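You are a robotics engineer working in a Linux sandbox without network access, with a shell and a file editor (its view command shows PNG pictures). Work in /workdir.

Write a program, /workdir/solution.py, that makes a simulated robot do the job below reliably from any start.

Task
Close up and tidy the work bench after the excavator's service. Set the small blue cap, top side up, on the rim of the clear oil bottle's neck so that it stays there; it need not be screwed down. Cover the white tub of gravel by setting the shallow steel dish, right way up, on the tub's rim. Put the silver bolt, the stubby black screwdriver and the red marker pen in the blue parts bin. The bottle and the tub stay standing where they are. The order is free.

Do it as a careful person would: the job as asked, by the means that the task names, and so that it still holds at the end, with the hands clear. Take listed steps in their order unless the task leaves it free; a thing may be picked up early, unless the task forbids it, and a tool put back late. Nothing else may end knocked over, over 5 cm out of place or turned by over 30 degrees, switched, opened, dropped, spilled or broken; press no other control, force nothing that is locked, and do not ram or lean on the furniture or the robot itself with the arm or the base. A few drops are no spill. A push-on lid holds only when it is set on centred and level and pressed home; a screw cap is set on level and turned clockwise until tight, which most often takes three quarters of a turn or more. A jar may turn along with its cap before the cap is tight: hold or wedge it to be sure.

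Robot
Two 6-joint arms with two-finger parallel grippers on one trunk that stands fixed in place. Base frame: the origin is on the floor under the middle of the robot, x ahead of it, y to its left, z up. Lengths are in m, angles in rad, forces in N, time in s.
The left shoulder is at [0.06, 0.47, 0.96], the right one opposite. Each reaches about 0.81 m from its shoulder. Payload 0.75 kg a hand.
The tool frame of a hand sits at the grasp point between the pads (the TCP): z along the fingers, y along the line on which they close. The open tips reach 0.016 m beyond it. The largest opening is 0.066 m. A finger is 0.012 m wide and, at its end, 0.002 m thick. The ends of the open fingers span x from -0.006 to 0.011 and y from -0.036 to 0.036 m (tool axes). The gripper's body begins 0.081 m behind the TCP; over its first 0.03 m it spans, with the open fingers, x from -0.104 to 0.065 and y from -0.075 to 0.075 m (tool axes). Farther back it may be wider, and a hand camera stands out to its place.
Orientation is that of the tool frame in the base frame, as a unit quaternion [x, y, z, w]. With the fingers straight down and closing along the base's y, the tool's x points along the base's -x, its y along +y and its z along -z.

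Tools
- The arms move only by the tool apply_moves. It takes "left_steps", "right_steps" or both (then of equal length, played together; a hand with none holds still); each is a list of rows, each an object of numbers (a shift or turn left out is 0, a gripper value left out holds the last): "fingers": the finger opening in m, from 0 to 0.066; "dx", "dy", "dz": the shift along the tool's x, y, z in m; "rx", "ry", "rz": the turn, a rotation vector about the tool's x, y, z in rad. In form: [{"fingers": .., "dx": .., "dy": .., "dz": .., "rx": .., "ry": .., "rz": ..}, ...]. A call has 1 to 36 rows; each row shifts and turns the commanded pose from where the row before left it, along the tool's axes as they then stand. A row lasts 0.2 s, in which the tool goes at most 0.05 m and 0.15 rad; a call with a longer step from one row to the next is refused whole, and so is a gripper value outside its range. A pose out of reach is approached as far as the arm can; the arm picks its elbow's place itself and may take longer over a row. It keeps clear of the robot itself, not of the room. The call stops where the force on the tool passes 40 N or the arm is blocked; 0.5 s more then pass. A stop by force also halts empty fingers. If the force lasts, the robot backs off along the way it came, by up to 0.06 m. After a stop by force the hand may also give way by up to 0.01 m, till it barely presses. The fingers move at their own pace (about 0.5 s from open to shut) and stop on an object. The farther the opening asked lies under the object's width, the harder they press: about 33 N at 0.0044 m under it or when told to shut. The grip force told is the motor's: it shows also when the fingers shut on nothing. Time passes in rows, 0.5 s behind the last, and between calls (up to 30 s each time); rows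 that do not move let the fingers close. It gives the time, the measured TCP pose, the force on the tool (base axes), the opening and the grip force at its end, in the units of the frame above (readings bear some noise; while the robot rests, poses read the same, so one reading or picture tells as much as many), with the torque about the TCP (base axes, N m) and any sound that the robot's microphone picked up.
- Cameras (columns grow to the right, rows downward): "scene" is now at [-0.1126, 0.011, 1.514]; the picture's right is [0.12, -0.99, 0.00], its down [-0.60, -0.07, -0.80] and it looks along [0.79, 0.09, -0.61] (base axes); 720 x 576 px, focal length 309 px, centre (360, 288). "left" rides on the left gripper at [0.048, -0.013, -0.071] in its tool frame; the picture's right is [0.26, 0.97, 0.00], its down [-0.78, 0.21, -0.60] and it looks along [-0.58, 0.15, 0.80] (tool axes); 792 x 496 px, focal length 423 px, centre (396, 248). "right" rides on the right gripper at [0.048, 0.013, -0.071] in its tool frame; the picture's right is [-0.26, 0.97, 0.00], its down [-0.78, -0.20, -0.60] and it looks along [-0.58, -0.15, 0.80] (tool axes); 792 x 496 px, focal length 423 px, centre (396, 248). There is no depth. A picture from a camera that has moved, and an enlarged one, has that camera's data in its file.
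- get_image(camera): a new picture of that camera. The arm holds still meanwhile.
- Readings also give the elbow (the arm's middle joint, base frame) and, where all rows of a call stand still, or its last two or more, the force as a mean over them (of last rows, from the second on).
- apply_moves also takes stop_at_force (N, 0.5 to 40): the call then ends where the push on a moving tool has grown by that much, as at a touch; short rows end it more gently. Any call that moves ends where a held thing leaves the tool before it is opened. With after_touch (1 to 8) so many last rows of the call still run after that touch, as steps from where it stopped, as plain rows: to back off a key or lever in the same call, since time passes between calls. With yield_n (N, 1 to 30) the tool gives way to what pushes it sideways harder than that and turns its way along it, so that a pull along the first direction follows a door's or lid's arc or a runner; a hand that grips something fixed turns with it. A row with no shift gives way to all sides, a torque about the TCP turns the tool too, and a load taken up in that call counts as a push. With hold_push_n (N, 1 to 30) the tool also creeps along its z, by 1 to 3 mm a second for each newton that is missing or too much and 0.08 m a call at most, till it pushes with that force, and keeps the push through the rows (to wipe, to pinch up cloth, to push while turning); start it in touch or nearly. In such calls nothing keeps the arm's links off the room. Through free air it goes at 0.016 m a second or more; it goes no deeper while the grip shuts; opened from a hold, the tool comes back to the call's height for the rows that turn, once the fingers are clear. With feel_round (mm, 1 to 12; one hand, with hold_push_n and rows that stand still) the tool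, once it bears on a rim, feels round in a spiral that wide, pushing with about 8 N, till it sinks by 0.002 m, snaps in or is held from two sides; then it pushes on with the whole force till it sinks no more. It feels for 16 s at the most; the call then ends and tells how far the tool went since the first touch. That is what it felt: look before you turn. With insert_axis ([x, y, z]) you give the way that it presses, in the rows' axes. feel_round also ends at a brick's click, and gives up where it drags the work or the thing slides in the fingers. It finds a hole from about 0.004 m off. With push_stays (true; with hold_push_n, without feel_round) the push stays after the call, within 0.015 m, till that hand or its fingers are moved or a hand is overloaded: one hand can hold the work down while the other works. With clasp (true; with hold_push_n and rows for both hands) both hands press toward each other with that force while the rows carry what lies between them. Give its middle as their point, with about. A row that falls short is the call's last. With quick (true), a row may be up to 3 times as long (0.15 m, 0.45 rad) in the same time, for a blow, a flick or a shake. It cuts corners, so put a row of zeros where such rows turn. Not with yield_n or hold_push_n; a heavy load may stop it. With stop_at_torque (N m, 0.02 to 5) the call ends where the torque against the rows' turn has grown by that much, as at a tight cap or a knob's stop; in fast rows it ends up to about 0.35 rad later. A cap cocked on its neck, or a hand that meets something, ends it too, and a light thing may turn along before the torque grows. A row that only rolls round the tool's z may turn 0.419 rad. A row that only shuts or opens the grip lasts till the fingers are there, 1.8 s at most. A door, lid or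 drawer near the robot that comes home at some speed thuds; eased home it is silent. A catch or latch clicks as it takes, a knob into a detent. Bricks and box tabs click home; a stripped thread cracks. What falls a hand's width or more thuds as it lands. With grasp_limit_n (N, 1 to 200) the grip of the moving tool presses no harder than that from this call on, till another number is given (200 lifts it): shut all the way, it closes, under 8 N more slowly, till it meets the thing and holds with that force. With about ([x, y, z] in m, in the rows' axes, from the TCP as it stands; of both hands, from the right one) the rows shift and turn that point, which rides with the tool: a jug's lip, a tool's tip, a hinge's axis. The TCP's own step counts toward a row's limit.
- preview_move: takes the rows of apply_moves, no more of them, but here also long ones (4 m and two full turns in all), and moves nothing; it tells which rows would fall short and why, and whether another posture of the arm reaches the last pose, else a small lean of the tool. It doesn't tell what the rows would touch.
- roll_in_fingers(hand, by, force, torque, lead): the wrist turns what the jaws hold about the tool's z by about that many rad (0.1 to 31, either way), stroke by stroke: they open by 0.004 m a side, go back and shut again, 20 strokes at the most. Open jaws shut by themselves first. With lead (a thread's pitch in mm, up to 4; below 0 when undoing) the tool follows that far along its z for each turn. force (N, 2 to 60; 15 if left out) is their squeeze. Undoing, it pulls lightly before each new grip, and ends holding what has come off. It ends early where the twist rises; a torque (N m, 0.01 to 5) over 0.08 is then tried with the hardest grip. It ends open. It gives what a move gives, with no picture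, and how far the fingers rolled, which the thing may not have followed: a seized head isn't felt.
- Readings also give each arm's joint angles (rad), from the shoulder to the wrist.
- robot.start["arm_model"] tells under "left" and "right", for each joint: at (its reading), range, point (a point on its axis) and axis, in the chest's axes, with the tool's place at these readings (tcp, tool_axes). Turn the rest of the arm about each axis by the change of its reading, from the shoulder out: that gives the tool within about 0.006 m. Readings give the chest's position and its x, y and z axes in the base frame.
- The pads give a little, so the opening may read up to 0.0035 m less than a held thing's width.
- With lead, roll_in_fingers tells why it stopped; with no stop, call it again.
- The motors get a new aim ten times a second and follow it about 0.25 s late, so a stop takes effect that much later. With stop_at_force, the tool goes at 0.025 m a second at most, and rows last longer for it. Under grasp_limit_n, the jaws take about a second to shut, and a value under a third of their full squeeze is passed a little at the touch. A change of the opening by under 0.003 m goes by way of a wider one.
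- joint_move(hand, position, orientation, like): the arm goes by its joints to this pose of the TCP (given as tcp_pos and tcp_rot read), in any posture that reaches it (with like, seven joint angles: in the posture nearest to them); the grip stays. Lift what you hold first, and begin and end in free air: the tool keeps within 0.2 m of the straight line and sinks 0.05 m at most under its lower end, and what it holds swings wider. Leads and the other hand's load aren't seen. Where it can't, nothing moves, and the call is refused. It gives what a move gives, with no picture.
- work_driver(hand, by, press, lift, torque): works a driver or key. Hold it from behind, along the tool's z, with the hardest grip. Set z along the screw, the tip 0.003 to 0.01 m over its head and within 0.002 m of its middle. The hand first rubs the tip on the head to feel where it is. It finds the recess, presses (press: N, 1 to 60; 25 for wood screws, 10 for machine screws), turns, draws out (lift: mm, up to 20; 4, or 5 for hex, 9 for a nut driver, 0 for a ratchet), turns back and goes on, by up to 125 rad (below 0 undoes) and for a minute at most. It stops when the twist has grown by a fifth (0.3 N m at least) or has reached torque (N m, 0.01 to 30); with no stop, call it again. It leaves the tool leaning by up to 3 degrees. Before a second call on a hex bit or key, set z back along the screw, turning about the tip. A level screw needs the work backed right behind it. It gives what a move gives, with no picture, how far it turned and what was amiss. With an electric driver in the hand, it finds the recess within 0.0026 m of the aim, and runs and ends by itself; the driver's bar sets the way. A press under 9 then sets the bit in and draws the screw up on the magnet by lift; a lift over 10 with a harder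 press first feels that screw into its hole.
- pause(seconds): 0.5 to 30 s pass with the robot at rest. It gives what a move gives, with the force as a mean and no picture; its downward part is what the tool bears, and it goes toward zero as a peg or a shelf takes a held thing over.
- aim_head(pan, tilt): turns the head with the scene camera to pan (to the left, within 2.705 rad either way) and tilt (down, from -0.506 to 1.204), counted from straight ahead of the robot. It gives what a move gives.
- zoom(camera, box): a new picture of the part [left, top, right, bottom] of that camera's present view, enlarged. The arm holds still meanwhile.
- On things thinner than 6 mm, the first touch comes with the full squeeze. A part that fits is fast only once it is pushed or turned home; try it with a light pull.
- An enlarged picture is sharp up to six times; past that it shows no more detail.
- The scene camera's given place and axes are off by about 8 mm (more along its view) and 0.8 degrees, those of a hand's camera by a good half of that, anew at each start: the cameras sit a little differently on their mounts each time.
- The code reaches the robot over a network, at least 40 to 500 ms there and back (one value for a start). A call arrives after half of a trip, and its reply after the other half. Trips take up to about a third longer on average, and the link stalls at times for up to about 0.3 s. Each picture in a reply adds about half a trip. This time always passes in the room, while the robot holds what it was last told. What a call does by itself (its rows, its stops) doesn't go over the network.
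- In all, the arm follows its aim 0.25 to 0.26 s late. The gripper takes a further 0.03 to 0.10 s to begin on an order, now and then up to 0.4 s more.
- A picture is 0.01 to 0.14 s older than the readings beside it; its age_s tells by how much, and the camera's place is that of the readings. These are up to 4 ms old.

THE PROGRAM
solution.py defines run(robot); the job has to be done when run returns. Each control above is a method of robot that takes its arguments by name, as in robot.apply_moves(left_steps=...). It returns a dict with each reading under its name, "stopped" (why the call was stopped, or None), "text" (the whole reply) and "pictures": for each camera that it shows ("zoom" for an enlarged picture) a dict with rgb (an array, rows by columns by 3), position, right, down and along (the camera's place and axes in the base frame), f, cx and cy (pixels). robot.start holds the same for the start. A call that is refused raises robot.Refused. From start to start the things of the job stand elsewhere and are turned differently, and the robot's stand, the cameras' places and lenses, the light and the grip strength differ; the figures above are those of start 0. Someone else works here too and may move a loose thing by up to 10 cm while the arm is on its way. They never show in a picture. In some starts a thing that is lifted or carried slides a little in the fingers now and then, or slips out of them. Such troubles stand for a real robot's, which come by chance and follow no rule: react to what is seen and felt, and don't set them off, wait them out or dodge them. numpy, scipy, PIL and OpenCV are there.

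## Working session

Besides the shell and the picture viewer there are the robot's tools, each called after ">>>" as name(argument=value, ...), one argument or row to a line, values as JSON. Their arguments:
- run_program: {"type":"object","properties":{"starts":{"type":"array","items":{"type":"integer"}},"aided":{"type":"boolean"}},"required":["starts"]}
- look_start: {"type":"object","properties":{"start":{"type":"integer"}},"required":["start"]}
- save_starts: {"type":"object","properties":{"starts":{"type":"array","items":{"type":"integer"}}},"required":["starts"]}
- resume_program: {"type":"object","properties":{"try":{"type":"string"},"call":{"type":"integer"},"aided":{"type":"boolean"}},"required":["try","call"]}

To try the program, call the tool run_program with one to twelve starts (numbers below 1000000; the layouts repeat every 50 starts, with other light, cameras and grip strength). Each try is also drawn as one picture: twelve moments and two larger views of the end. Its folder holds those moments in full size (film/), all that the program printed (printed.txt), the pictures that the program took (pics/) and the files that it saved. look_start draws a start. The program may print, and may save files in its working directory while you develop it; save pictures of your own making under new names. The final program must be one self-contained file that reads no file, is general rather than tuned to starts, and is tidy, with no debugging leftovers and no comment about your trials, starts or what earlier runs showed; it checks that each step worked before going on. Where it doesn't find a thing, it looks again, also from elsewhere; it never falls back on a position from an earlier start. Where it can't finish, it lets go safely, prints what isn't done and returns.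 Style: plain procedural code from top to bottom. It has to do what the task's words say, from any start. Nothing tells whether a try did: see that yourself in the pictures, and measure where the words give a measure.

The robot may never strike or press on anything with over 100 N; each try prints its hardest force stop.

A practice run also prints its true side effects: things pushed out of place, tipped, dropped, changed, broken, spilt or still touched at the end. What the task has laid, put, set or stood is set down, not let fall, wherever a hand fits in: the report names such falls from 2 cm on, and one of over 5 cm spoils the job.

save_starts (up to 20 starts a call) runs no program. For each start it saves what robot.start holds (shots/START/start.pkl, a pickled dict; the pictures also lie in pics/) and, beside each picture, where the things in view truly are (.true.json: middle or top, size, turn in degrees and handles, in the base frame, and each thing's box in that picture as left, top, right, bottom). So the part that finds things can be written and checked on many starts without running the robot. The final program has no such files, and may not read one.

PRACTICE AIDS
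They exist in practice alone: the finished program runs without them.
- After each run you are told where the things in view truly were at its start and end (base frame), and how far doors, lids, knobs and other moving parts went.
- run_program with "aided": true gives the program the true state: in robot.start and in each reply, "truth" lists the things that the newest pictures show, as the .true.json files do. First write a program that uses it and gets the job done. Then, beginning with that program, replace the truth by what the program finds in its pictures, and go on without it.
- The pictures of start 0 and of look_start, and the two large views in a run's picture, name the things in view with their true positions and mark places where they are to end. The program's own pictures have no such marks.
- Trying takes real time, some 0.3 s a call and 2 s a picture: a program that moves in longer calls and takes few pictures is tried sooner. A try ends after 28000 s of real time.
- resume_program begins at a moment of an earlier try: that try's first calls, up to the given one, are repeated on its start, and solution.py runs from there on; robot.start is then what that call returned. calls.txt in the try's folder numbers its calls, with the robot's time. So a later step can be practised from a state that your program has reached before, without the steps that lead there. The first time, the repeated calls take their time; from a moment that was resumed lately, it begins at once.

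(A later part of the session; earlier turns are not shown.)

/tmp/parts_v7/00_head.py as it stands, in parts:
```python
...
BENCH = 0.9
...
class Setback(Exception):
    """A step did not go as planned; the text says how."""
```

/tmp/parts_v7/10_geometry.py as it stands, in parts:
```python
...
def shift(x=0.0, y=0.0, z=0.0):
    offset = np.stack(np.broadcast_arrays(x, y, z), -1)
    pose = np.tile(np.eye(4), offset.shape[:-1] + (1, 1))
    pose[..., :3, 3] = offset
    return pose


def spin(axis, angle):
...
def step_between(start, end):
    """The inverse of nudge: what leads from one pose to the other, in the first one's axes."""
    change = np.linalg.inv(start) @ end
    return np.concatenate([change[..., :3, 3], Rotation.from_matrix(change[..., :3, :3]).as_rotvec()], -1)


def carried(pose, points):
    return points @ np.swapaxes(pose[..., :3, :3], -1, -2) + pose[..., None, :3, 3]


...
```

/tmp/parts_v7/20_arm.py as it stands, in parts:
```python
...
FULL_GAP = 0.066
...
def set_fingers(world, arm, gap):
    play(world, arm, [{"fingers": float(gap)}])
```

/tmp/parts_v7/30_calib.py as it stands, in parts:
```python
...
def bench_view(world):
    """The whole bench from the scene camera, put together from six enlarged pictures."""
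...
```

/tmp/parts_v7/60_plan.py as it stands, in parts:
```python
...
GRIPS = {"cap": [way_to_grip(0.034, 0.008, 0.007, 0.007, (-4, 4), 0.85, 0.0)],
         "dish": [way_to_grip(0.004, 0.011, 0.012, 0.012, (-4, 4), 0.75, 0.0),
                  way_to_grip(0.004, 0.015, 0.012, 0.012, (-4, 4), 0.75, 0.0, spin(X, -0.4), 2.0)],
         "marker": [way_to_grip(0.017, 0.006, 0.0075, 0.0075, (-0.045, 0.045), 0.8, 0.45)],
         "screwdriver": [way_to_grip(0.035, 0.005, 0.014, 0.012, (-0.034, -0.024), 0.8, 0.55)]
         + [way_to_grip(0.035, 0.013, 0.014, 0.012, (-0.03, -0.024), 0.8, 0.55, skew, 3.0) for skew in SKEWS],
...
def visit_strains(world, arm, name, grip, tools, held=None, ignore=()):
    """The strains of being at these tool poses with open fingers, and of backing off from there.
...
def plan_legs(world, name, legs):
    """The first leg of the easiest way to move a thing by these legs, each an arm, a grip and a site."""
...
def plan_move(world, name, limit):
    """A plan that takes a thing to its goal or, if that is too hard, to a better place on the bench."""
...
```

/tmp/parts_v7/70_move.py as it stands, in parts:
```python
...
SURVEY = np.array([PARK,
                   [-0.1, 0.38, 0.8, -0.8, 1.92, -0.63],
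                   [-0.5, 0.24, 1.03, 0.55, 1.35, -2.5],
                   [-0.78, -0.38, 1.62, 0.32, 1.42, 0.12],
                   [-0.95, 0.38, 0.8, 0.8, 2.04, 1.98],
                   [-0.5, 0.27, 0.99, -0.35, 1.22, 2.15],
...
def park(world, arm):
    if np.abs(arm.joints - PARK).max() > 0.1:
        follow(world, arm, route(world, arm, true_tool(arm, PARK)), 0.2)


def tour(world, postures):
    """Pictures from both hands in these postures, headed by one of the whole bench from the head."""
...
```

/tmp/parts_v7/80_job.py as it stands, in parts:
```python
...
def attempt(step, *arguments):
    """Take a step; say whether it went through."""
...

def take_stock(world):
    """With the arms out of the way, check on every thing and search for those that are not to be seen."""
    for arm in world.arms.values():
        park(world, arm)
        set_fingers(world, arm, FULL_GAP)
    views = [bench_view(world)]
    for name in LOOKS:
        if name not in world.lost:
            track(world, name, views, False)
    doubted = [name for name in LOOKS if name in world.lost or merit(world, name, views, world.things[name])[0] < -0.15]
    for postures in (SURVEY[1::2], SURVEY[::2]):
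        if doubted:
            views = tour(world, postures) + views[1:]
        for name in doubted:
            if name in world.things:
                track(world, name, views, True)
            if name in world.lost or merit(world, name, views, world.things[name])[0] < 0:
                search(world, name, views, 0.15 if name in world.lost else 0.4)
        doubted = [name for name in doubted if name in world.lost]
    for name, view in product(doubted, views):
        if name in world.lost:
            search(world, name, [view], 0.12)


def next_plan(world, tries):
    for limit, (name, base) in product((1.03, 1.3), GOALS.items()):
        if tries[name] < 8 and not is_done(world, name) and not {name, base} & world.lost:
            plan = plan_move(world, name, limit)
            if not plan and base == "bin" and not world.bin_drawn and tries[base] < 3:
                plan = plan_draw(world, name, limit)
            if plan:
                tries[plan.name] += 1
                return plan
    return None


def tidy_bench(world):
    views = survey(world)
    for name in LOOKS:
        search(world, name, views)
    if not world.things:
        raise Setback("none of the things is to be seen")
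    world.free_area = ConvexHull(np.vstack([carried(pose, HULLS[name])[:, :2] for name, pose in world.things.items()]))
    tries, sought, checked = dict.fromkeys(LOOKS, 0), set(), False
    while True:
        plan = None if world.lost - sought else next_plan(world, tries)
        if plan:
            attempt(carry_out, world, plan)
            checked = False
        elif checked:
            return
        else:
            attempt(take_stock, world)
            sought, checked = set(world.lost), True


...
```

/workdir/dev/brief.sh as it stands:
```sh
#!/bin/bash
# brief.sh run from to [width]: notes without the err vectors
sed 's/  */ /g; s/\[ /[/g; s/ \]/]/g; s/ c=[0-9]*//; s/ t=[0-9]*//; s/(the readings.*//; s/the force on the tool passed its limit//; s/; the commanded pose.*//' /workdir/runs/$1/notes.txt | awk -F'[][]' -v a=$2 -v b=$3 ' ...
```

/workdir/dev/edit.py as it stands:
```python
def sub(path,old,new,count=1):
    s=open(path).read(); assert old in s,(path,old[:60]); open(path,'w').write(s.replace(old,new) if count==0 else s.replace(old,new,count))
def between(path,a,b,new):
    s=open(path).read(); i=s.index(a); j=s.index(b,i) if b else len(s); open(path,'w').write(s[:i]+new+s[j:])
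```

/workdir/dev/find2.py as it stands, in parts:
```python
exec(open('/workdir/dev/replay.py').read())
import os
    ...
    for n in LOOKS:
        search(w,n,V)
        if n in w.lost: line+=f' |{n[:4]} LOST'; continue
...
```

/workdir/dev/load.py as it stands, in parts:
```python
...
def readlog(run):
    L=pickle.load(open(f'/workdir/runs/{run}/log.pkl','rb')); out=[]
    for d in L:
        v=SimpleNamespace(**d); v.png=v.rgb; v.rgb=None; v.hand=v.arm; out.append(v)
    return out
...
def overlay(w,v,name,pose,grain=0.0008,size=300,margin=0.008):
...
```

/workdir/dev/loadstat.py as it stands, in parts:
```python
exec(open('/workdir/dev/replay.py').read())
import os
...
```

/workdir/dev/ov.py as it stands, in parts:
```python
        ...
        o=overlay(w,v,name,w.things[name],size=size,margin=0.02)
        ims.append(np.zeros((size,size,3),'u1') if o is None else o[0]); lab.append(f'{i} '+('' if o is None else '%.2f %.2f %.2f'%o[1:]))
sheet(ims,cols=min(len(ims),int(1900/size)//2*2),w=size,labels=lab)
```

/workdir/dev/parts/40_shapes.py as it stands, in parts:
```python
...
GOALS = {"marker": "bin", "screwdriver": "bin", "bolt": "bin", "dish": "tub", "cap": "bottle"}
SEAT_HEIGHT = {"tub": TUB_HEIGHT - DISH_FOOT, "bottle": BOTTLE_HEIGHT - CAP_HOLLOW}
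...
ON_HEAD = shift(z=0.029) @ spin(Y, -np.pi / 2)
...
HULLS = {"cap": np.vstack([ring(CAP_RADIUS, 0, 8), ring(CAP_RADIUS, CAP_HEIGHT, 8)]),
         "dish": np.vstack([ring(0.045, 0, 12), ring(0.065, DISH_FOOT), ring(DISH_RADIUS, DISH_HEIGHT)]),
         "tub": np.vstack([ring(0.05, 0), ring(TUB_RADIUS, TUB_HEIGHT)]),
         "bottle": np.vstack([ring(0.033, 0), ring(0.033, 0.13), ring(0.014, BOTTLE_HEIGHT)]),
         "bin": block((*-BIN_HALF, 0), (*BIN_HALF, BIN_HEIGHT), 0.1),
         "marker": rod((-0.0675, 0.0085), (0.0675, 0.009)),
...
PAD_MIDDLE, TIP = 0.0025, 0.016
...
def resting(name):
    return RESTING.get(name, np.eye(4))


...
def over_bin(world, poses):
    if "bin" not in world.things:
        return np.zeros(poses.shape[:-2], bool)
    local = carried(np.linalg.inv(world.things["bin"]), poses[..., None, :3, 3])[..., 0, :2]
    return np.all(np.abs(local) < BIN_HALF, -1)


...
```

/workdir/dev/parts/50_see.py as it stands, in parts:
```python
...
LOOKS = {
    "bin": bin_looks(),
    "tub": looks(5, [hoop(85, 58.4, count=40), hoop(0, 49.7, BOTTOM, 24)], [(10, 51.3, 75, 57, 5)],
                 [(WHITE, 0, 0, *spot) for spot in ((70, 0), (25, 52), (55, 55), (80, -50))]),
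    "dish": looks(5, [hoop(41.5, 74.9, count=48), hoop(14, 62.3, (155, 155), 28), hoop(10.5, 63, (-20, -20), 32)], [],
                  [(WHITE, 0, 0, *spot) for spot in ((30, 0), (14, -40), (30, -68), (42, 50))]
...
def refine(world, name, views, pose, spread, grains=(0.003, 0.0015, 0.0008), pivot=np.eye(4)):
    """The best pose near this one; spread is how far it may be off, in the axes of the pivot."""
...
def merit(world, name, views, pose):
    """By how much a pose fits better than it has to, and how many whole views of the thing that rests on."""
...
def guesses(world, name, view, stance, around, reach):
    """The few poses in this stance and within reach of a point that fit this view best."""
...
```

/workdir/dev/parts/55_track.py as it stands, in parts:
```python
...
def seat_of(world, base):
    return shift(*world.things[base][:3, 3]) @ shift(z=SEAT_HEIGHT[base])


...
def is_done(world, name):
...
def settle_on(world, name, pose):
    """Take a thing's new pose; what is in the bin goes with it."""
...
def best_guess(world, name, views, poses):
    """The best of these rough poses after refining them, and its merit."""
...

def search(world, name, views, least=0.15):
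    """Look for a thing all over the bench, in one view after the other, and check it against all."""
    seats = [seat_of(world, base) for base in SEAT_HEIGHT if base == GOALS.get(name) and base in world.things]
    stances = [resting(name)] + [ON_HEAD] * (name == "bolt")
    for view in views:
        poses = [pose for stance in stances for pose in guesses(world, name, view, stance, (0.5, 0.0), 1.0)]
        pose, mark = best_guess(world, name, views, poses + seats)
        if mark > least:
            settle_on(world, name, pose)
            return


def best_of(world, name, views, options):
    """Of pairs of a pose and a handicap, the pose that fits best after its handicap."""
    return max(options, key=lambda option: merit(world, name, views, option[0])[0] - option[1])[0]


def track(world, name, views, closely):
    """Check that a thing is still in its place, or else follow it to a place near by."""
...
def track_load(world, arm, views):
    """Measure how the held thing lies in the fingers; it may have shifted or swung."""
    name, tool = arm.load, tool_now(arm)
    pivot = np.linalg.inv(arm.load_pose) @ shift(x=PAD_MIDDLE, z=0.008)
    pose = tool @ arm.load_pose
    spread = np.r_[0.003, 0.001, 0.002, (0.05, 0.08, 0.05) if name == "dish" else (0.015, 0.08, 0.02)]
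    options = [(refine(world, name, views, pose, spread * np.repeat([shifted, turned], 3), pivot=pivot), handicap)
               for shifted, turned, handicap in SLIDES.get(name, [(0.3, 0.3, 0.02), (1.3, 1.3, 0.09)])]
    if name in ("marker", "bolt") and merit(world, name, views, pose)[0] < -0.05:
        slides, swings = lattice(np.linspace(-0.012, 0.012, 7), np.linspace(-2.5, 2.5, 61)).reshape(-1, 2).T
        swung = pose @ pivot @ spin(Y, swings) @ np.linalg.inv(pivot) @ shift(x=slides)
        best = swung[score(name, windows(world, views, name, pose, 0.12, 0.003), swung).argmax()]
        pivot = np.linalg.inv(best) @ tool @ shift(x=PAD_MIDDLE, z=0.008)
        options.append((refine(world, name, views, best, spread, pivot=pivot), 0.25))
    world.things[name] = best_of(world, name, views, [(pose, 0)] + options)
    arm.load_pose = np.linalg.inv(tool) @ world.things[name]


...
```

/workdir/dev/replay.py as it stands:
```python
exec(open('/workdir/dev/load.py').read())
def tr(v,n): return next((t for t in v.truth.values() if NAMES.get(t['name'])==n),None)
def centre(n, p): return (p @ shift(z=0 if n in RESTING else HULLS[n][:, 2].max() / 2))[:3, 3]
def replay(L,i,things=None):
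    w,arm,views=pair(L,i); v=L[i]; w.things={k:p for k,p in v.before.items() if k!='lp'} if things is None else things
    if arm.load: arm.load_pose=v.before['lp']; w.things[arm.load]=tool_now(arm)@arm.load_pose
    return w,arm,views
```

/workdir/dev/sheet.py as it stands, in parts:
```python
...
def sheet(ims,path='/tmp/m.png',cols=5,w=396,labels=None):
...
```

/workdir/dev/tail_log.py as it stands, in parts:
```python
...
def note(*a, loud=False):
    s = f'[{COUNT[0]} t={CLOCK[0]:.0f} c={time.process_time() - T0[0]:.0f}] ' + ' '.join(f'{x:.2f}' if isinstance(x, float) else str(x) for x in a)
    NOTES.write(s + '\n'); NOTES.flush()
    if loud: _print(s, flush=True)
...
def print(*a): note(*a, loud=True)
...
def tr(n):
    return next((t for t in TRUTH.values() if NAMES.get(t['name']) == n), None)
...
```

```bash
cd /workdir/dev; python - <<'E'
import sys; sys.path.insert(0,'/workdir/dev')
from edit import sub, between
p='parts/55_track.py'
between(p,'def search(','def best_of','''def search(world, name, views, stance, least):
    """Look for a thing all over the bench, in one view after the other, and check it against all."""
    seats = [seat_of(world, base) for base in SEAT_HEIGHT if base == GOALS.get(name) and base in world.things]
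    for view in views:
        pose, mark = best_guess(world, name, views, [*guesses(world, name, view, stance, (0.5, 0.0), 1.0), *seats])
        if mark > least:
            settle_on(world, name, pose)
            return


''')
p='parts/80_job.py'
between(p,'def take_stock','def next_plan','''def take_stock(world):
    """With the arms out of the way, check on every thing and search for those that are in doubt."""
    for arm in world.arms.values():
        park(world, arm)
        set_fingers(world, arm, FULL_GAP)
    views = [bench_view(world)]
    for name in LOOKS:
        if name not in world.lost:
            track(world, name, views, False)
    doubted = [name for name in LOOKS if name in world.lost or merit(world, name, views, world.things[name])[0] < -0.15]
    doubted = doubted or [name for name in GOALS if not is_done(world, name)]
    for postures in (SURVEY[1::2], SURVEY[::2]):
        if doubted:
            views = tour(world, postures) + views[1:]
        for name in doubted:
            if name in world.things:
                track(world, name, views, True)
            if name in world.lost or merit(world, name, views, world.things[name])[0] < 0.25:
                search(world, name, views, resting(name), 0.15 if name in world.lost else 0.4)
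        if "bolt" in world.lost:
            search(world, "bolt", views, ON_HEAD, 0.3)
        doubted = [name for name in doubted if name in world.lost]
    for name, view in product(doubted, views):
        if name in world.lost:
            search(world, name, [view], resting(name), 0.12)


''')
sub(p,'''        search(world, name, views)
''','''        search(world, name, views, resting(name), 0.15)
''',1)
sub('find2.py','search(w,n,V)','search(w,n,V,resting(n),0.15)',1)
open('tail_stand.py','w').write(open('tail_log.py').read()+'''
# ---- practice only: first stand the bolt on its head, then let the program deal with it
STAND = [0]
_sdp = set_down_pose
def set_down_pose(world, arm, name, grip, held, site, values):
    if STAND[0] != 1: return _sdp(world, arm, name, grip, held, site, values)
    area = world.free_area
    places = (area.min_bound + area.max_bound + values[:, 1:3] * (area.max_bound - area.min_bound)) / 2
    pose = shift(*places.T, BENCH) @ spin(Z, 1.2 * np.pi * values[:, 0]) @ ON_HEAD
    outside = carried(pose, HULLS[name])[..., :2] @ area.equations[:, :2].T + area.equations[:, 2]
    terms = [np.maximum(1 + outside.max((1, 2)) / 0.01, 0), 2.0 * over_bin(world, pose)]
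    return pose, np.column_stack([visit_strains(world, arm, name, grip, pose @ np.linalg.inv(held), held, []), *terms])
_np = next_plan
def next_plan(world, tries):
    if STAND[0] == 0:
        STAND[0] = 1
        P = [plan_legs(world, 'bolt', [(a, GRIPS['bolt'][0], 'bench')]) for a in world.arms.values() for _ in range(2)]
        p = min(P, key=lambda p: p.cost); note('STAND', p.cost, p.worst, loud=True)
        if p.worst > 1.3: raise Setback('no stand plan')
        attempt(carry_out, world, p); STAND[0] = 2
        note('stood', tr('bolt'), world.lost, loud=True)
        world.lost.add('bolt'); take_stock(world)
    if is_done(world, 'bolt') or tries['bolt'] > 3: raise Setback('test over')
    for limit in (1.03, 1.3):
        p = 'bolt' not in world.lost and plan_move(world, 'bolt', limit)
        if p: tries['bolt'] += 1; return p
    return None
''')
E
./build.sh stand
```

```text
1711 ../solution.py
```

>>> run_program(
  starts=[100,103,107,110,114,121],
  aided=true,
)

```text
start 100: the program ran to its end; ended at 67 s after 41 calls; force stops 0; side effects: none; picture: runs/040_start100/film.png
truly, at the start (base frame, m): lid middle [0.54, -0.4, 0.908], turned -90.0 degrees; bottle of hydraulic oil middle [0.448, -0.296, 0.994], turned 173.0 degrees; steel parts dish middle [0.652, 0.054, 0.921], turned -89.0 degrees; tub of model gravel middle [0.409, -0.094, 0.943], turned -33.0 degrees; marker pen middle [0.444, 0.399, 0.909], turned 176.0 degrees; parts bin middle [0.457, 0.252, 0.962], turned 91.0 degrees; stubby screwdriver middle [0.472, 0.115, 0.916], turned -47.0 degrees; bolt middle [0.413, 0.034, 0.909], turned 6.0 degrees; kitchen scale tare button middle [0.634, 0.455, 0.919], slid to -0.0 (shut 0.0, open 0.002)
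truly, at the end (base frame, m): lid middle [0.54, -0.4, 0.908], turned -90.0 degrees; bottle of hydraulic oil middle [0.448, -0.296, 0.994], turned 173.0 degrees; steel parts dish middle [0.652, 0.054, 0.921], turned -89.0 degrees; tub of model gravel middle [0.409, -0.094, 0.943], turned -33.0 degrees; marker pen middle [0.444, 0.399, 0.909], turned 176.0 degrees; parts bin middle [0.457, 0.252, 0.962], turned 91.0 degrees; stubby screwdriver middle [0.472, 0.115, 0.916], turned -47.0 degrees; bolt middle [0.413, 0.034, 0.909], turned 6.0 degrees
truly, parts that move: kitchen scale tare button slides from 0 (shut) to 2 (open) mm: -0 at the start, -0 to -0 on the way, -0 at the end; left bench drawer slides from 0 (shut) to 340 (open) mm: 0 at the start, 0 to 0 on the way, 0 at the end; charger start key slides from 0 (shut) to 2 (open) mm: -0 at the start, -0 to -0 on the way, -0 at the end; right bench drawer slides from 0 (shut) to 340 (open) mm: 0 at the start, 0 to 0 on the way, 0 at the end
[41 t=66 c=45] STAND 25.17 1.35
[41 t=66 c=45] Setback: no stand plan.
[41 t=66 c=45] Not done: the marker is not in the bin.
[41 t=66 c=45] Not done: the screwdriver is not in the bin.
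[41 t=66 c=45] Not done: the bolt is not in the bin.
[41 t=66 c=45] Not done: the dish is not on the tub.
[41 t=66 c=45] Not done: the cap is not on the bottle.
[41 t=66 c=45] end: real 211 views 15

start 103: the program ran to its end; ended at 288 s after 121 calls; force stops 0; side effects: none; picture: runs/040_start103/film.png
truly, at the start (base frame, m): lid middle [0.44, -0.4, 0.908], turned -90.0 degrees; bottle of hydraulic oil middle [0.532, -0.3, 0.994], turned 35.0 degrees; steel parts dish middle [0.52, 0.06, 0.921], turned -90.0 degrees; tub of model gravel middle [0.493, -0.106, 0.943], turned -25.0 degrees; marker pen middle [0.428, 0.427, 0.909], turned -103.0 degrees; parts bin middle [0.388, 0.248, 0.962], turned 94.0 degrees; stubby screwdriver middle [0.365, 0.046, 0.916], turned 59.0 degrees; bolt middle [0.304, -0.029, 0.909], turned 178.0 degrees; kitchen scale tare button middle [0.534, 0.455, 0.919], slid to -0.0 (shut 0.0, open 0.002); kitchen scale middle [0.62, 0.51, 0.909], turned -90.0 degrees; left bench drawer middle [0.418, 0.315, 0.789], slid to 0.0 (shut 0.0, open 0.34); right bench drawer middle [0.418, -0.27, 0.789], slid to 0.0 (shut 0.0, open 0.34)
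truly, at the end (base frame, m): lid middle [0.44, -0.4, 0.908], turned -90.0 degrees; bottle of hydraulic oil middle [0.532, -0.3, 0.994], turned 35.0 degrees; steel parts dish middle [0.52, 0.06, 0.921], turned -90.0 degrees; tub of model gravel middle [0.493, -0.106, 0.943], turned -25.0 degrees; marker pen middle [0.428, 0.427, 0.909], turned -103.0 degrees; parts bin middle [0.388, 0.248, 0.962], turned 94.0 degrees; stubby screwdriver middle [0.365, 0.046, 0.916], turned 59.0 degrees; bolt middle [0.412, 0.223, 0.913], turned 96.0 degrees; left bench drawer middle [0.418, 0.315, 0.789], slid to 0.0 (shut 0.0, open 0.34); test card middle [0.67, 0.06, 0.901]; kitchen scale middle [0.62, 0.51, 0.909], turned -90.0 degrees; pack charger middle [0.778, 0.32, 0.92], turned -90.0 degrees; rubber stamp middle [0.8, 0.08, 0.939], turned -90.0 degrees; battery pack with the green stripe middle [0.83, 0.18, 0.914], turned -86.0 degrees; right bench drawer middle [0.418, -0.27, 0.789], slid to 0.0 (shut 0.0, open 0.34)
truly, parts that move: kitchen scale tare button slides from 0 (shut) to 2 (open) mm: -0 at the start, -0 to -0 on the way, -0 at the end; left bench drawer slides from 0 (shut) to 340 (open) mm: 0 at the start, 0 to 0 on the way, 0 at the end; right bench drawer slides from 0 (shut) to 340 (open) mm: 0 at the start, 0 to 0 on the way, 0 at the end; charger start key slides from 0 (shut) to 2 (open) mm: -0 at the start, -0 to -0 on the way, -0 at the end; oil flow dial turns from -120 (shut) to 120 (open) degrees: 0 at the start, 0 to 0 on the way, 0 at the end; transmitter power switch slides from -12 (shut) to 0 (open) mm: -0 at the start, -0 to -0 on the way, -0 at the end; left stick turns from 0 (shut) to 25 (open) degrees: 0 at the start, 0 to 0 on the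 way, 0 at the end
[41 t=67 c=45] STAND 2.35 0.95
[58 t=169 c=49] Setback: the bolt has to be gripped in another way.
[60 t=174 c=49] stood {'name': 'bolt', 'centre': [0.309, -0.123, 0.909], 'size': [0.058, 0.02, 0.017], 'yaw': -172.0, 'tilt': 0, 'foot_top_z': [0.9, 0.917]} set()
[121 t=287 c=72] Setback: test over.
[121 t=287 c=72] Not done: the marker is not in the bin.
[121 t=287 c=72] Not done: the screwdriver is not in the bin.
[121 t=287 c=72] Not done: the dish is not on the tub.
[121 t=287 c=72] Not done: the cap is not on the bottle.
[121 t=287 c=73] end: real 493 views 43

start 107: the program ran to its end; ended at 286 s after 131 calls; force stops 0; side effects: none; picture: runs/040_start107/film.png
truly, at the start (base frame, m): lid middle [0.44, -0.4, 0.908], turned -90.0 degrees; bottle of hydraulic oil middle [0.38, -0.22, 0.994], turned 8.0 degrees; steel parts dish middle [0.51, 0.06, 0.921], turned -90.0 degrees; tub of model gravel middle [0.493, -0.089, 0.943], turned -4.0 degrees; marker pen middle [0.418, 0.507, 0.909], turned -143.0 degrees; parts bin middle [0.435, 0.292, 0.962], turned -88.0 degrees; stubby screwdriver middle [0.29, 0.123, 0.916], turned 110.0 degrees; bolt middle [0.331, -0.051, 0.909], turned -138.0 degrees; kitchen scale tare button middle [0.534, 0.455, 0.919], slid to -0.0 (shut 0.0, open 0.002); kitchen scale middle [0.62, 0.51, 0.909], turned -90.0 degrees; left bench drawer middle [0.418, 0.315, 0.789], slid to 0.0 (shut 0.0, open 0.34); right bench drawer middle [0.418, -0.27, 0.789], slid to 0.0 (shut 0.0, open 0.34)
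truly, at the end (base frame, m): lid middle [0.44, -0.4, 0.908], turned -90.0 degrees; bottle of hydraulic oil middle [0.38, -0.22, 0.994], turned 8.0 degrees; steel parts dish middle [0.51, 0.06, 0.921], turned -90.0 degrees; tub of model gravel middle [0.493, -0.089, 0.943], turned -4.0 degrees; marker pen middle [0.418, 0.507, 0.909], turned -143.0 degrees; parts bin middle [0.435, 0.292, 0.962], turned -88.0 degrees; stubby screwdriver middle [0.29, 0.123, 0.916], turned 110.0 degrees; bolt middle [0.442, 0.321, 0.913], turned 92.0 degrees; kitchen scale tare button middle [0.534, 0.455, 0.919], slid to -0.0 (shut 0.0, open 0.002); left bench drawer middle [0.418, 0.315, 0.789], slid to 0.0 (shut 0.0, open 0.34); kitchen scale middle [0.62, 0.51, 0.909], turned -90.0 degrees; pack charger middle [0.778, 0.32, 0.92], turned -90.0 degrees; test card middle [0.67, 0.06, 0.901]; battery pack with the green stripe middle [0.83, 0.18, 0.914], turned -86.0 degrees; rubber stamp middle [0.8, 0.08, 0.939], turned -90.0 degrees; right bench drawer middle [0.418, -0.27, 0.789], slid to 0.0 (shut 0.0, open 0.34)
truly, parts that move: kitchen scale tare button slides from 0 (shut) to 2 (open) mm: -0 at the start, -0 to -0 on the way, -0 at the end; left bench drawer slides from 0 (shut) to 340 (open) mm: 0 at the start, 0 to 0 on the way, 0 at the end; right bench drawer slides from 0 (shut) to 340 (open) mm: 0 at the start, 0 to 0 on the way, 0 at the end; charger start key slides from 0 (shut) to 2 (open) mm: -0 at the start, -0 to -0 on the way, -0 at the end; oil flow dial turns from -120 (shut) to 120 (open) degrees: 0 at the start, 0 to 0 on the way, 0 at the end; transmitter power switch slides from -12 (shut) to 0 (open) mm: -0 at the start, -0 to -0 on the way, -0 at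 the end; left stick turns from 0 (shut) to 25 (open) degrees: 0 at the start, 0 to 0 on the way, 0 at the end
[41 t=74 c=39] STAND 2.38 1.00
[59 t=140 c=47] Setback: the bolt cannot be set down there with this grip.
[62 t=144 c=48] Setback: the bolt cannot be set down there with this grip.
[65 t=147 c=50] Setback: the bolt cannot be set down there with this grip.
[68 t=151 c=52] Setback: the bolt cannot be set down there with this grip.
[71 t=164 c=52] stood {'name': 'bolt', 'centre': [0.329, -0.046, 1.009], 'size': [0.058, 0.02, 0.017], 'yaw': -139.0, 'tilt': 2, 'foot_top_z': [0.999, 1.018]} set()
[131 t=285 c=70] Setback: test over.
[131 t=285 c=70] Not done: the marker is not in the bin.
[131 t=285 c=70] Not done: the screwdriver is not in the bin.
[131 t=285 c=70] Not done: the dish is not on the tub.
[131 t=285 c=70] Not done: the cap is not on the bottle.
[131 t=285 c=70] end: real 577 views 51

start 110: the program ran to its end; ended at 80 s after 41 calls; force stops 0; side effects: none; picture: runs/040_start110/film.png
truly, at the start (base frame, m): lid middle [0.44, -0.4, 0.908], turned -90.0 degrees; bottle of hydraulic oil middle [0.335, -0.212, 0.994], turned 82.0 degrees; steel parts dish middle [0.525, 0.064, 0.921], turned -8.0 degrees; tub of model gravel middle [0.49, -0.13, 0.943], turned -80.0 degrees; marker pen middle [0.33, 0.498, 0.909], turned 151.0 degrees; parts bin middle [0.538, 0.304, 0.962], turned 89.0 degrees; stubby screwdriver middle [0.351, 0.079, 0.916], turned -160.0 degrees; bolt middle [0.335, -0.051, 0.909], turned -90.0 degrees; kitchen scale tare button middle [0.534, 0.455, 0.919], slid to -0.0 (shut 0.0, open 0.002); kitchen scale middle [0.62, 0.51, 0.909], turned -90.0 degrees; left bench drawer middle [0.418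, 0.315, 0.789], slid to 0.0 (shut 0.0, open 0.34); right bench drawer middle [0.418, -0.27, 0.789], slid to 0.0 (shut 0.0, open 0.34)
truly, at the end (base frame, m): lid middle [0.44, -0.4, 0.908], turned -90.0 degrees; bottle of hydraulic oil middle [0.335, -0.212, 0.994], turned 82.0 degrees; steel parts dish middle [0.525, 0.064, 0.921], turned -8.0 degrees; tub of model gravel middle [0.49, -0.13, 0.943], turned -80.0 degrees; marker pen middle [0.33, 0.498, 0.909], turned 151.0 degrees; parts bin middle [0.538, 0.304, 0.962], turned 89.0 degrees; stubby screwdriver middle [0.351, 0.079, 0.916], turned -160.0 degrees; bolt middle [0.335, -0.051, 0.909], turned -90.0 degrees; kitchen scale middle [0.62, 0.51, 0.909], turned -90.0 degrees; left bench drawer middle [0.418, 0.315, 0.789], slid to 0.0 (shut 0.0, open 0.34); right bench drawer middle [0.418, -0.27, 0.789], slid to 0.0 (shut 0.0, open 0.34)
truly, parts that move: kitchen scale tare button slides from 0 (shut) to 2 (open) mm: -0 at the start, -0 to -0 on the way, -0 at the end; left bench drawer slides from 0 (shut) to 340 (open) mm: 0 at the start, 0 to 0 on the way, 0 at the end; right bench drawer slides from 0 (shut) to 340 (open) mm: 0 at the start, 0 to 0 on the way, 0 at the end; charger start key slides from 0 (shut) to 2 (open) mm: -0 at the start, -0 to -0 on the way, -0 at the end; oil flow dial turns from -120 (shut) to 120 (open) degrees: 0 at the start, 0 to 0 on the way, 0 at the end; transmitter power switch slides from -12 (shut) to 0 (open) mm: -0 at the start, -0 to -0 on the way, -0 at the end; left stick turns from 0 (shut) to 25 (open) degrees: 0 at the start, 0 to 0 on the way, 0 at the end
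[41 t=77 c=36] STAND 32.31 1.60
[41 t=77 c=36] Setback: no stand plan.
[41 t=77 c=36] Not done: the marker is not in the bin.
[41 t=77 c=36] Not done: the screwdriver is not in the bin.
[41 t=77 c=36] Not done: the bolt is not in the bin.
[41 t=77 c=36] Not done: the dish is not on the tub.
[41 t=77 c=36] Not done: the cap is not on the bottle.
[41 t=77 c=37] end: real 152 views 15

start 114: the program ran to its end; ended at 295 s after 127 calls; force stops 0; side effects: none; picture: runs/040_start114/film.png
truly, at the start (base frame, m): lid middle [0.54, -0.3, 0.908], turned -90.0 degrees; bottle of hydraulic oil middle [0.452, -0.133, 0.994], turned -70.0 degrees; steel parts dish middle [0.62, 0.16, 0.921], turned -90.0 degrees; tub of model gravel middle [0.566, -0.004, 0.943], turned -78.0 degrees; marker pen middle [0.438, 0.493, 0.909], turned -175.0 degrees; parts bin middle [0.536, 0.349, 0.962], turned -79.0 degrees; stubby screwdriver middle [0.441, 0.163, 0.916], turned 85.0 degrees; bolt middle [0.438, -0.024, 0.909], turned 145.0 degrees; kitchen scale tare button middle [0.634, 0.555, 0.919], slid to -0.0 (shut 0.0, open 0.002); left bench drawer middle [0.518, 0.415, 0.789], slid to 0.0 (shut 0.0, open 0.34)
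truly, at the end (base frame, m): lid middle [0.54, -0.3, 0.908], turned -90.0 degrees; bottle of hydraulic oil middle [0.452, -0.133, 0.994], turned -70.0 degrees; steel parts dish middle [0.62, 0.16, 0.921], turned -90.0 degrees; tub of model gravel middle [0.566, -0.004, 0.943], turned -78.0 degrees; marker pen middle [0.438, 0.493, 0.909], turned -175.0 degrees; parts bin middle [0.536, 0.349, 0.962], turned -79.0 degrees; stubby screwdriver middle [0.441, 0.163, 0.916], turned 85.0 degrees; bolt middle [0.601, 0.339, 0.913], turned 128.0 degrees; left bench drawer middle [0.518, 0.415, 0.789], slid to 0.0 (shut 0.0, open 0.34); test card middle [0.77, 0.16, 0.901]; pack charger middle [0.878, 0.42, 0.92], turned -90.0 degrees; kitchen scale middle [0.72, 0.61, 0.909], turned -90.0 degrees; rubber stamp middle [0.9, 0.18, 0.939], turned -90.0 degrees; battery pack with the green stripe middle [0.93, 0.28, 0.914], turned -86.0 degrees
truly, parts that move: kitchen scale tare button slides from 0 (shut) to 2 (open) mm: -0 at the start, -0 to -0 on the way, -0 at the end; left bench drawer slides from 0 (shut) to 340 (open) mm: 0 at the start, 0 to 0 on the way, 0 at the end; right bench drawer slides from 0 (shut) to 340 (open) mm: 0 at the start, 0 to 0 on the way, 0 at the end; oil flow dial turns from -120 (shut) to 120 (open) degrees: 0 at the start, 0 to 0 on the way, 0 at the end; charger start key slides from 0 (shut) to 2 (open) mm: -0 at the start, -0 to -0 on the way, -0 at the end
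[41 t=71 c=45] STAND 2.35 0.95
[69 t=161 c=52] stood {'name': 'bolt', 'centre': [0.475, 0.009, 0.928], 'size': [0.058, 0.02, 0.017], 'yaw': -174.0, 'tilt': 94, 'foot_top_z': [0.899, 0.958]} set()
[127 t=294 c=103] Setback: test over.
[127 t=294 c=103] Not done: the marker is not in the bin.
[127 t=294 c=103] Not done: the screwdriver is not in the bin.
[127 t=294 c=103] Not done: the dish is not on the tub.
[127 t=294 c=103] Not done: the cap is not on the bottle.
[127 t=294 c=103] end: real 611 views 49

start 121: the program ran to its end; ended at 292 s after 138 calls; force stops 0; side effects: none; picture: runs/040_start121/film.png
truly, at the start (base frame, m): lid middle [0.54, -0.4, 0.908], turned -90.0 degrees; bottle of hydraulic oil middle [0.504, -0.307, 0.994], turned 34.0 degrees; steel parts dish middle [0.62, 0.06, 0.921], turned -90.0 degrees; tub of model gravel middle [0.422, -0.161, 0.943], turned -34.0 degrees; marker pen middle [0.446, 0.43, 0.909], turned 75.0 degrees; parts bin middle [0.57, 0.247, 0.962], turned 100.0 degrees; stubby screwdriver middle [0.393, 0.191, 0.916], turned -70.0 degrees; bolt middle [0.41, -0.014, 0.909], turned 19.0 degrees; kitchen scale tare button middle [0.634, 0.455, 0.919], slid to -0.0 (shut 0.0, open 0.002)
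truly, at the end (base frame, m): lid middle [0.54, -0.4, 0.908], turned -90.0 degrees; bottle of hydraulic oil middle [0.504, -0.307, 0.994], turned 34.0 degrees; steel parts dish middle [0.62, 0.06, 0.921], turned -90.0 degrees; tub of model gravel middle [0.422, -0.161, 0.943], turned -34.0 degrees; marker pen middle [0.446, 0.43, 0.909], turned 75.0 degrees; parts bin middle [0.57, 0.247, 0.962], turned 100.0 degrees; stubby screwdriver middle [0.393, 0.191, 0.916], turned -70.0 degrees
truly, parts that move: kitchen scale tare button slides from 0 (shut) to 2 (open) mm: -0 at the start, -0 to -0 on the way, -0 at the end; left bench drawer slides from 0 (shut) to 340 (open) mm: 0 at the start, 0 to 0 on the way, 0 at the end; charger start key slides from 0 (shut) to 2 (open) mm: -0 at the start, -0 to -0 on the way, -0 at the end; right bench drawer slides from 0 (shut) to 340 (open) mm: 0 at the start, 0 to 0 on the way, 0 at the end
[41 t=74 c=38] STAND 14.71 1.21
[49 t=122 c=41] Setback: the bolt has to be gripped in another way.
[51 t=126 c=41] stood {'name': 'bolt', 'centre': [0.397, -0.066, 0.909], 'size': [0.058, 0.02, 0.017], 'yaw': 12.0, 'tilt': 0, 'foot_top_z': [0.9, 0.917]} set()
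[138 t=290 c=66] Setback: test over.
[138 t=290 c=66] Not done: the marker is not in the bin.
[138 t=290 c=66] Not done: the screwdriver is not in the bin.
[138 t=290 c=66] Not done: the dish is not on the tub.
[138 t=290 c=66] Not done: the cap is not on the bottle.
[138 t=290 c=67] end: real 571 views 49
```

```bash
cd /workdir/dev; ./brief.sh 040_start114 60 130 210 | grep -v "settle"; ./brief.sh 040_start107 56 76 210
```

```text
[63] look 23 tcp [468. 10. 956.] gap 8.7 | bolt -0.13/0.7 0.03/0.1 moved 0.9mm 2d err [3.1 1. 0.7] z 943 tilt 98 
[65] fingers 19.5 -> 19.7
[69] look 25 tcp [463. 12. 991.] gap 19.7 | bolt 0.00/0.0 0.02/0.1 moved 0.0mm 0d err [2. 1.2 -20.7] z 928 tilt 94 
[69] stood {'name': 'bolt', 'centre': [0.475, 0.009, 0.928], 'size': [0.058, 0.02, 0.017], 'yaw': -174.0, 'tilt': 94, 'foot_top_z': [0.899, 0.958]} set()
[71] fingers 66.0 -> 65.7
[72] fingers 66.0 -> 66.1
[98] search bolt LOST
[98] search bolt 0.60/4.0 err [3.8 -0.2 1.] z 928 tilt 94
[98] stock set() {'marker': False, 'screwdriver': False, 'bolt': False, 'dish': False, 'cap': False}
[98] PLAN bolt left bin g0 cost 3.45 worst 0.83 lean 48.00
[99] fingers 19.5 -> 19.3
[103] look 35 tcp [467. 10. 1047.] gap 19.3 | bolt 0.04/0.0 0.20/0.3 moved 0.6mm 0d err [3.4 -0.7 1.] z 928 tilt 94 | ALSO screwdriver 3mm err [0.4 -0.5 -3.] z 916 tilt 0 
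[106] look 37 tcp [467. 10. 968.] gap 19.3 | bolt 0.17/0.6 0.00/0.0 moved 1.1mm 0d err [4.3 -0.2 1.] z 928 tilt 94 
[109] look 39 tcp [467. 11. 943.] gap 19.3 | bolt 0.07/0.8 0.04/0.0 moved 0.0mm 0d err [4.3 -0.2 1.] z 928 tilt 94 
[111] fingers 0.0 -> 8.2
[114] look 41 tcp [466. 9. 960.] gap 8.2 | bin 0.00/0.0 0.19/0.7 moved 1.2mm 0d err [2.3 2. 0.5] z 962 tilt 0 | bolt 0.26/0.3 0.00/0.0 moved 4.6mm 1d err [3.6 1.4 4.6] z 948 tilt 93 
[117] look 43 tcp [578. 335. 1065.] gap 8.1 | bin 0.07/0.1 0.27/0.9 moved 0.0mm 0d err [2.3 2. 0.5] z 962 tilt 0 | bolt -0.01/0.2 0.07/0.5 moved 3.2mm 2d err [2. 1.2 1.1] z 1051 tilt 40 | ALSO screwdriver 2mm e
[121] look 45 tcp [592. 335. 940.] gap 8.1 | bin 0.02/0.0 0.15/0.7 moved 0.0mm 0d err [2.3 2. 0.5] z 962 tilt 0 | bolt -0.03/0.2 -0.00/0.0 moved 0.0mm 0d err [1.7 0.9 0.6] z 928 tilt 35 
[123] fingers 19.5 -> 19.6
[127] look 47 tcp [579. 332. 982.] gap 19.6 | bolt 0.09/0.7 0.18/0.6 moved 6.0mm 0d err [1.8 0.1 -0.7] z 913 tilt 0 
[127] Setback: test over.
[127] Not done: the marker is not in the bin.
[127] Not done: the screwdriver is not in the bin.
[127] Not done: the dish is not on the tub.
[127] Not done: the cap is not on the bottle.
[127] end: real 611 views 49
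[56] fingers 0.0 -> 8.4
[59] look 21 tcp [323. -56. 934.] gap 8.4 | bolt 0.24/0.4 -0.04/0.2 moved 6.0mm 147d err [6.1 0.3 3.1] z 926 tilt 1 
[59] Setback: the bolt cannot be set down there with this grip.
[62] look 23 tcp [323. -57. 962.] gap 8.4 | bolt 0.23/0.4 -0.02/0.1 moved 0.0mm 0d err [5.9 0.2 2.3] z 954 tilt 1 
[62] Setback: the bolt cannot be set down there with this grip.
[65] look 25 tcp [323. -56. 989.] gap 8.4 | bolt 0.22/0.4 0.03/0.1 moved 0.0mm 0d err [5.9 0.3 2.4] z 981 tilt 2 
[65] Setback: the bolt cannot be set down there with this grip.
[68] look 27 tcp [324. -56. 1017.] gap 8.4 | bolt 0.31/0.4 0.03/0.0 moved 3.2mm 6d err [6.5 -0.3 -0.6] z 1009 tilt 2 
[68] Setback: the bolt cannot be set down there with this grip.
[70] fingers 19.5 -> 19.6
[71] stood {'name': 'bolt', 'centre': [0.329, -0.046, 1.009], 'size': [0.058, 0.02, 0.017], 'yaw': -139.0, 'tilt': 2, 'foot_top_z': [0.999, 1.018]} set()
[72] fingers 66.0 -> 66.0
[75] fingers 66.0 -> 66.1
```

```bash
cd /workdir/dev; cat > /tmp/sw.py <<'E'
exec(open('/workdir/dev/replay.py').read())
L=readlog('040_start107')
w,arm,views=replay(L,21); new=L[21].things['bolt']; old=w.things['bolt']
print(old,new,sep='\n')
ims=[];lab=[]
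for p in (old,new):
    print([merit(w,'bolt',[v],p) for v in views])
    for v in views:
        o=overlay(w,v,'bolt',p,size=330,margin=0.02)
        if o is not None: ims.append(o[0]); lab.append('%.2f %.2f %.2f'%o[1:])
sheet(ims,cols=4,w=330,labels=lab)
E
python /tmp/sw.py
```

```text
[[-0.735  0.677 -0.04   0.334]
 [-0.677 -0.736 -0.027 -0.05 ]
 [-0.048  0.008  0.999  0.924]
 [ 0.     0.     0.     1.   ]]
[[ 0.623  0.707 -0.335  0.334]
 [ 0.591 -0.706 -0.39  -0.047]
 [-0.512  0.045 -0.858  0.929]
 [ 0.     0.     0.     1.   ]]
[(np.float64(-0.09491718023322349), np.float64(0.34883720930232553)), (np.float64(-0.2488254920236374), np.float64(0.631578947368421))]
[(np.float64(-0.042541426271200174), np.float64(0.175)), (np.float64(0.2422236532737047), np.float64(0.38461538461538464))]
```

View /tmp/m.png

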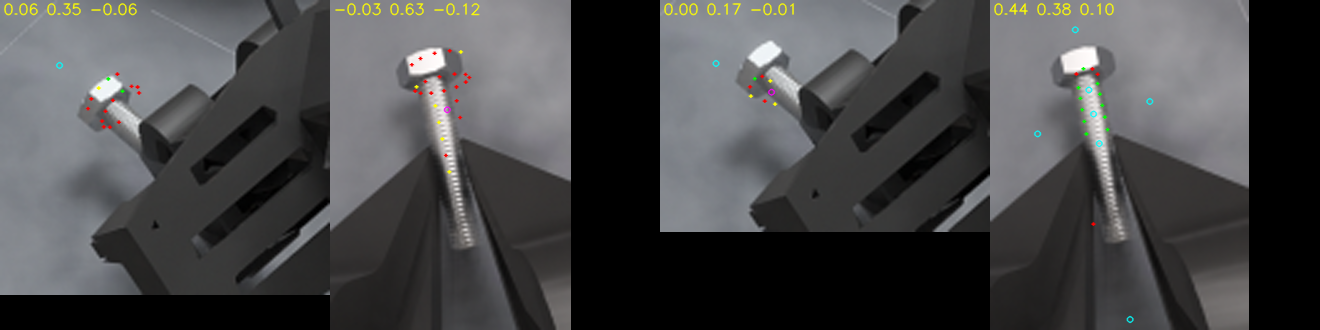

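```bash
cd /workdir/runs; grep -h -E "look.*\| (bolt|marker) [^|]* moved [0-9.]+mm ([2-9][0-9]|1[0-9][0-9])d" 02[5-9]*/notes.txt 03*/notes.txt /dev/null -H | sed 's/  */ /g; s/\[ /[/g; s/ \]/]/g; s/ c=[0-9]*//; s/ t=[0-9]*//; s/.notes.txt//' | awk '{ if ($0 ~ /gap (8|9|7|1[4-7])\./) print }' | sed 's/tcp.*gap/gap/; s/| bin[^|]*//' | cut -c1-170; cd ../dev; ./brief.sh 040_start107 40 57 200
```

```text
034_start138:[145] look 61 gap 8.3 | bolt 0.21/0.8 0.00/0.0 moved 13.4mm 43d err [-4.7 -8. -15.5] z 929 tilt 0 
[41] search bin 1.78/5.5 err [1.9 1.2 0.5] z 962 tilt 0
[41] search tub 2.51/6.8 err [4.1 0.3 -0.5] z 943 tilt 0
[41] search dish 1.34/5.8 err [2.6 1.1 0.] z 921 tilt 0
[41] search bottle 1.68/6.1 err [4.8 -0.1 0.] z 994 tilt 0
[41] search cap 1.42/5.0 err [5. -0.3 0.] z 908 tilt 0
[41] search marker 0.95/3.0 err [2.5 -1.2 0.] z 909 tilt 0
[41] search screwdriver 0.95/4.5 err [3. 0.1 -3.] z 916 tilt 0
[41] search bolt 1.02/4.3 err [4. -0.1 -1.7] z 909 tilt 0
[41] STAND 2.38 1.00
[42] fingers 19.5 -> 19.8
[46] look 15 tcp [326. -61. 1026.] gap 19.8 | bolt 0.25/1.0 0.27/1.0 moved 0.3mm 1d err [4.3 -0.1 -1.7] z 909 tilt 0 
[47] settle [-1.6 -2.3 1.]
[49] look 17 tcp [323. -59. 942.] gap 19.8 | bolt 0.24/1.0 0.05/0.2 moved 0.0mm 0d err [4.3 -0.1 -1.7] z 909 tilt 0 
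[49] settle [-1.7 -1.8 1.]
[52] look 19 tcp [327. -62. 919.] gap 19.8 | bolt 0.21/1.0 -0.04/0.4 moved 0.3mm 1d err [4.5 0.1 -1.7] z 909 tilt 0 
[55] settle [1.3 -0.2 -0.5]
[56] fingers 0.0 -> 8.4
```

```bash
cd /workdir/dev; cat > /tmp/sw2.py <<'E'
exec(open('/workdir/dev/replay.py').read())
for run,i in (('040_start107',21),('034_start138',61)):
    L=readlog(run)
    w,arm,views=replay(L,i); new=L[i].things['bolt']; old=w.things['bolt']; t=tr(L[i+1],'bolt')
    pivot = np.linalg.inv(arm.load_pose) @ shift(x=PAD_MIDDLE, z=0.008)
    print(run,'old',merit(w,'bolt',views,old),'new',merit(w,'bolt',views,new),t['centre'],t['tilt'])
    for sp in ([0.0039,0.0013,0.0026,0.02,0.1,0.026],[0.004,0.003,0.003,0.02,0.1,0.08],[0.003,0.003,0.002,0.015,0.08,0.02]):
        for k in range(3):
            p=refine(w,'bolt',views,old,sp,pivot=pivot); print(sp,np.array(merit(w,'bolt',views,p)),step_between(old@pivot,p@pivot)*1000)
E
python /tmp/sw2.py
```

```text
040_start107 old (np.float64(-0.3437426722568609), np.float64(0.9804161566707466)) new (np.float64(0.19968222700250451), np.float64(0.5596153846153846)) [0.328, -0.047, 0.926] 1
[0.0039, 0.0013, 0.0026, 0.02, 0.1, 0.026] [0.144 1.093] [  1.669  -2.024   1.091  17.821 -43.953   3.928]
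[0.0039, 0.0013, 0.0026, 0.02, 0.1, 0.026] [0.105 1.116] [  1.39   -1.961   1.488  22.749 -21.809  -1.239]
[0.0039, 0.0013, 0.0026, 0.02, 0.1, 0.026] [0.007 1.157] [  7.792  -2.242   1.964   5.524 -86.594 -14.018]
[0.004, 0.003, 0.003, 0.02, 0.1, 0.08] [0.014 1.183] [  7.349  -2.059   3.151  -0.43  -77.574 -30.088]
[0.004, 0.003, 0.003, 0.02, 0.1, 0.08] [0.094 1.085] [ 0.922 -2.349  2.564  5.579 -1.763  7.161]
[0.004, 0.003, 0.003, 0.02, 0.1, 0.08] [0.117 1.076] [  1.463  -2.633   1.139  -9.109 -29.321  -0.985]
[0.003, 0.003, 0.002, 0.015, 0.08, 0.02] [0.018 1.132] [  7.406  -2.869   1.924   2.908 -62.388  -0.478]
[0.003, 0.003, 0.002, 0.015, 0.08, 0.02] [0.131 1.098] [  1.537  -2.428   1.269  -7.08  -35.632  -5.935]
[0.003, 0.003, 0.002, 0.015, 0.08, 0.02] [0.103 1.085] [  1.564  -2.257   1.13    0.256 -30.176  -9.523]
034_start138 old (np.float64(-0.05817654548547207), np.float64(0.5378205128205128)) new (np.float64(0.20747537248664435), np.float64(0.8333333333333333)) [0.523, 0.08, 0.929] 0
[0.0039, 0.0013, 0.0026, 0.02, 0.1, 0.026] [0.007 0.154] [-11.609  -1.162  -1.031   6.567  -6.171 -15.247]
[0.0039, 0.0013, 0.0026, 0.02, 0.1, 0.026] [0.034 0.526] [  0.857  -2.065  -1.377  -4.118 -16.508 -12.638]
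[0.0039, 0.0013, 0.0026, 0.02, 0.1, 0.026] [0.041 0.158] [-11.524  -1.325  -0.735   1.925   9.71  -13.052]
[0.004, 0.003, 0.003, 0.02, 0.1, 0.08] [0.034 0.526] [  0.943  -2.278  -2.38   -7.452 -29.037  -5.157]
[0.004, 0.003, 0.003, 0.02, 0.1, 0.08] [0.015 0.132] [-10.327  -1.889  -0.544  -1.963  95.008 -32.374]
[0.004, 0.003, 0.003, 0.02, 0.1, 0.08] [0.035 0.526] [  0.862  -1.835  -1.828 -10.3   -24.207 -20.58 ]
[0.003, 0.003, 0.002, 0.015, 0.08, 0.02] [0.024 0.553] [  0.951  -2.375  -1.904   4.937 -15.452  -1.405]
[0.003, 0.003, 0.002, 0.015, 0.08, 0.02] [0.026 0.553] [  0.704  -2.312  -0.884   3.859 -20.652  -0.506]
[0.003, 0.003, 0.002, 0.015, 0.08, 0.02] [0.042 0.526] [  0.783  -2.137  -1.356  -1.378 -16.531  -2.526]
```

```bash
cd /workdir/dev; python - <<'E'
import sys; sys.path.insert(0,'/workdir/dev')
from edit import sub, between
p='parts/55_track.py'
sub(p,'''    if name in ("marker", "bolt") and merit(world, name, views, pose)[0] < -0.05:
''','''    options.append((pose, 0))
    if name in ("marker", "bolt") and merit(world, name, views, best_of(world, name, views, options))[0] < -0.05:
''',1)
sub(p,'best_of(world, name, views, [(pose, 0)] + options)','best_of(world, name, views, options)',1)
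E
awk 'length>120' parts/*.py; cd ../runs; grep -E "look.*\| marker [^|]* moved [0-9.]+mm ([2-9][0-9]|1[0-9][0-9])d" 01[6-9]*/notes.txt 02*/notes.txt 03*/notes.txt | grep -E "gap 1[3-8]\." | sed 's/  */ /g; s/\[ /[/g; s/ \]/]/g; s/ c=[0-9]*//; s/ t=[0-9]*//; s/.notes.txt//; s/tcp.*gap/gap/; s/| bin[^|]*//' | cut -c1-170; cd ../dev; ./build.sh log
```

```text
1685 ../solution.py
```

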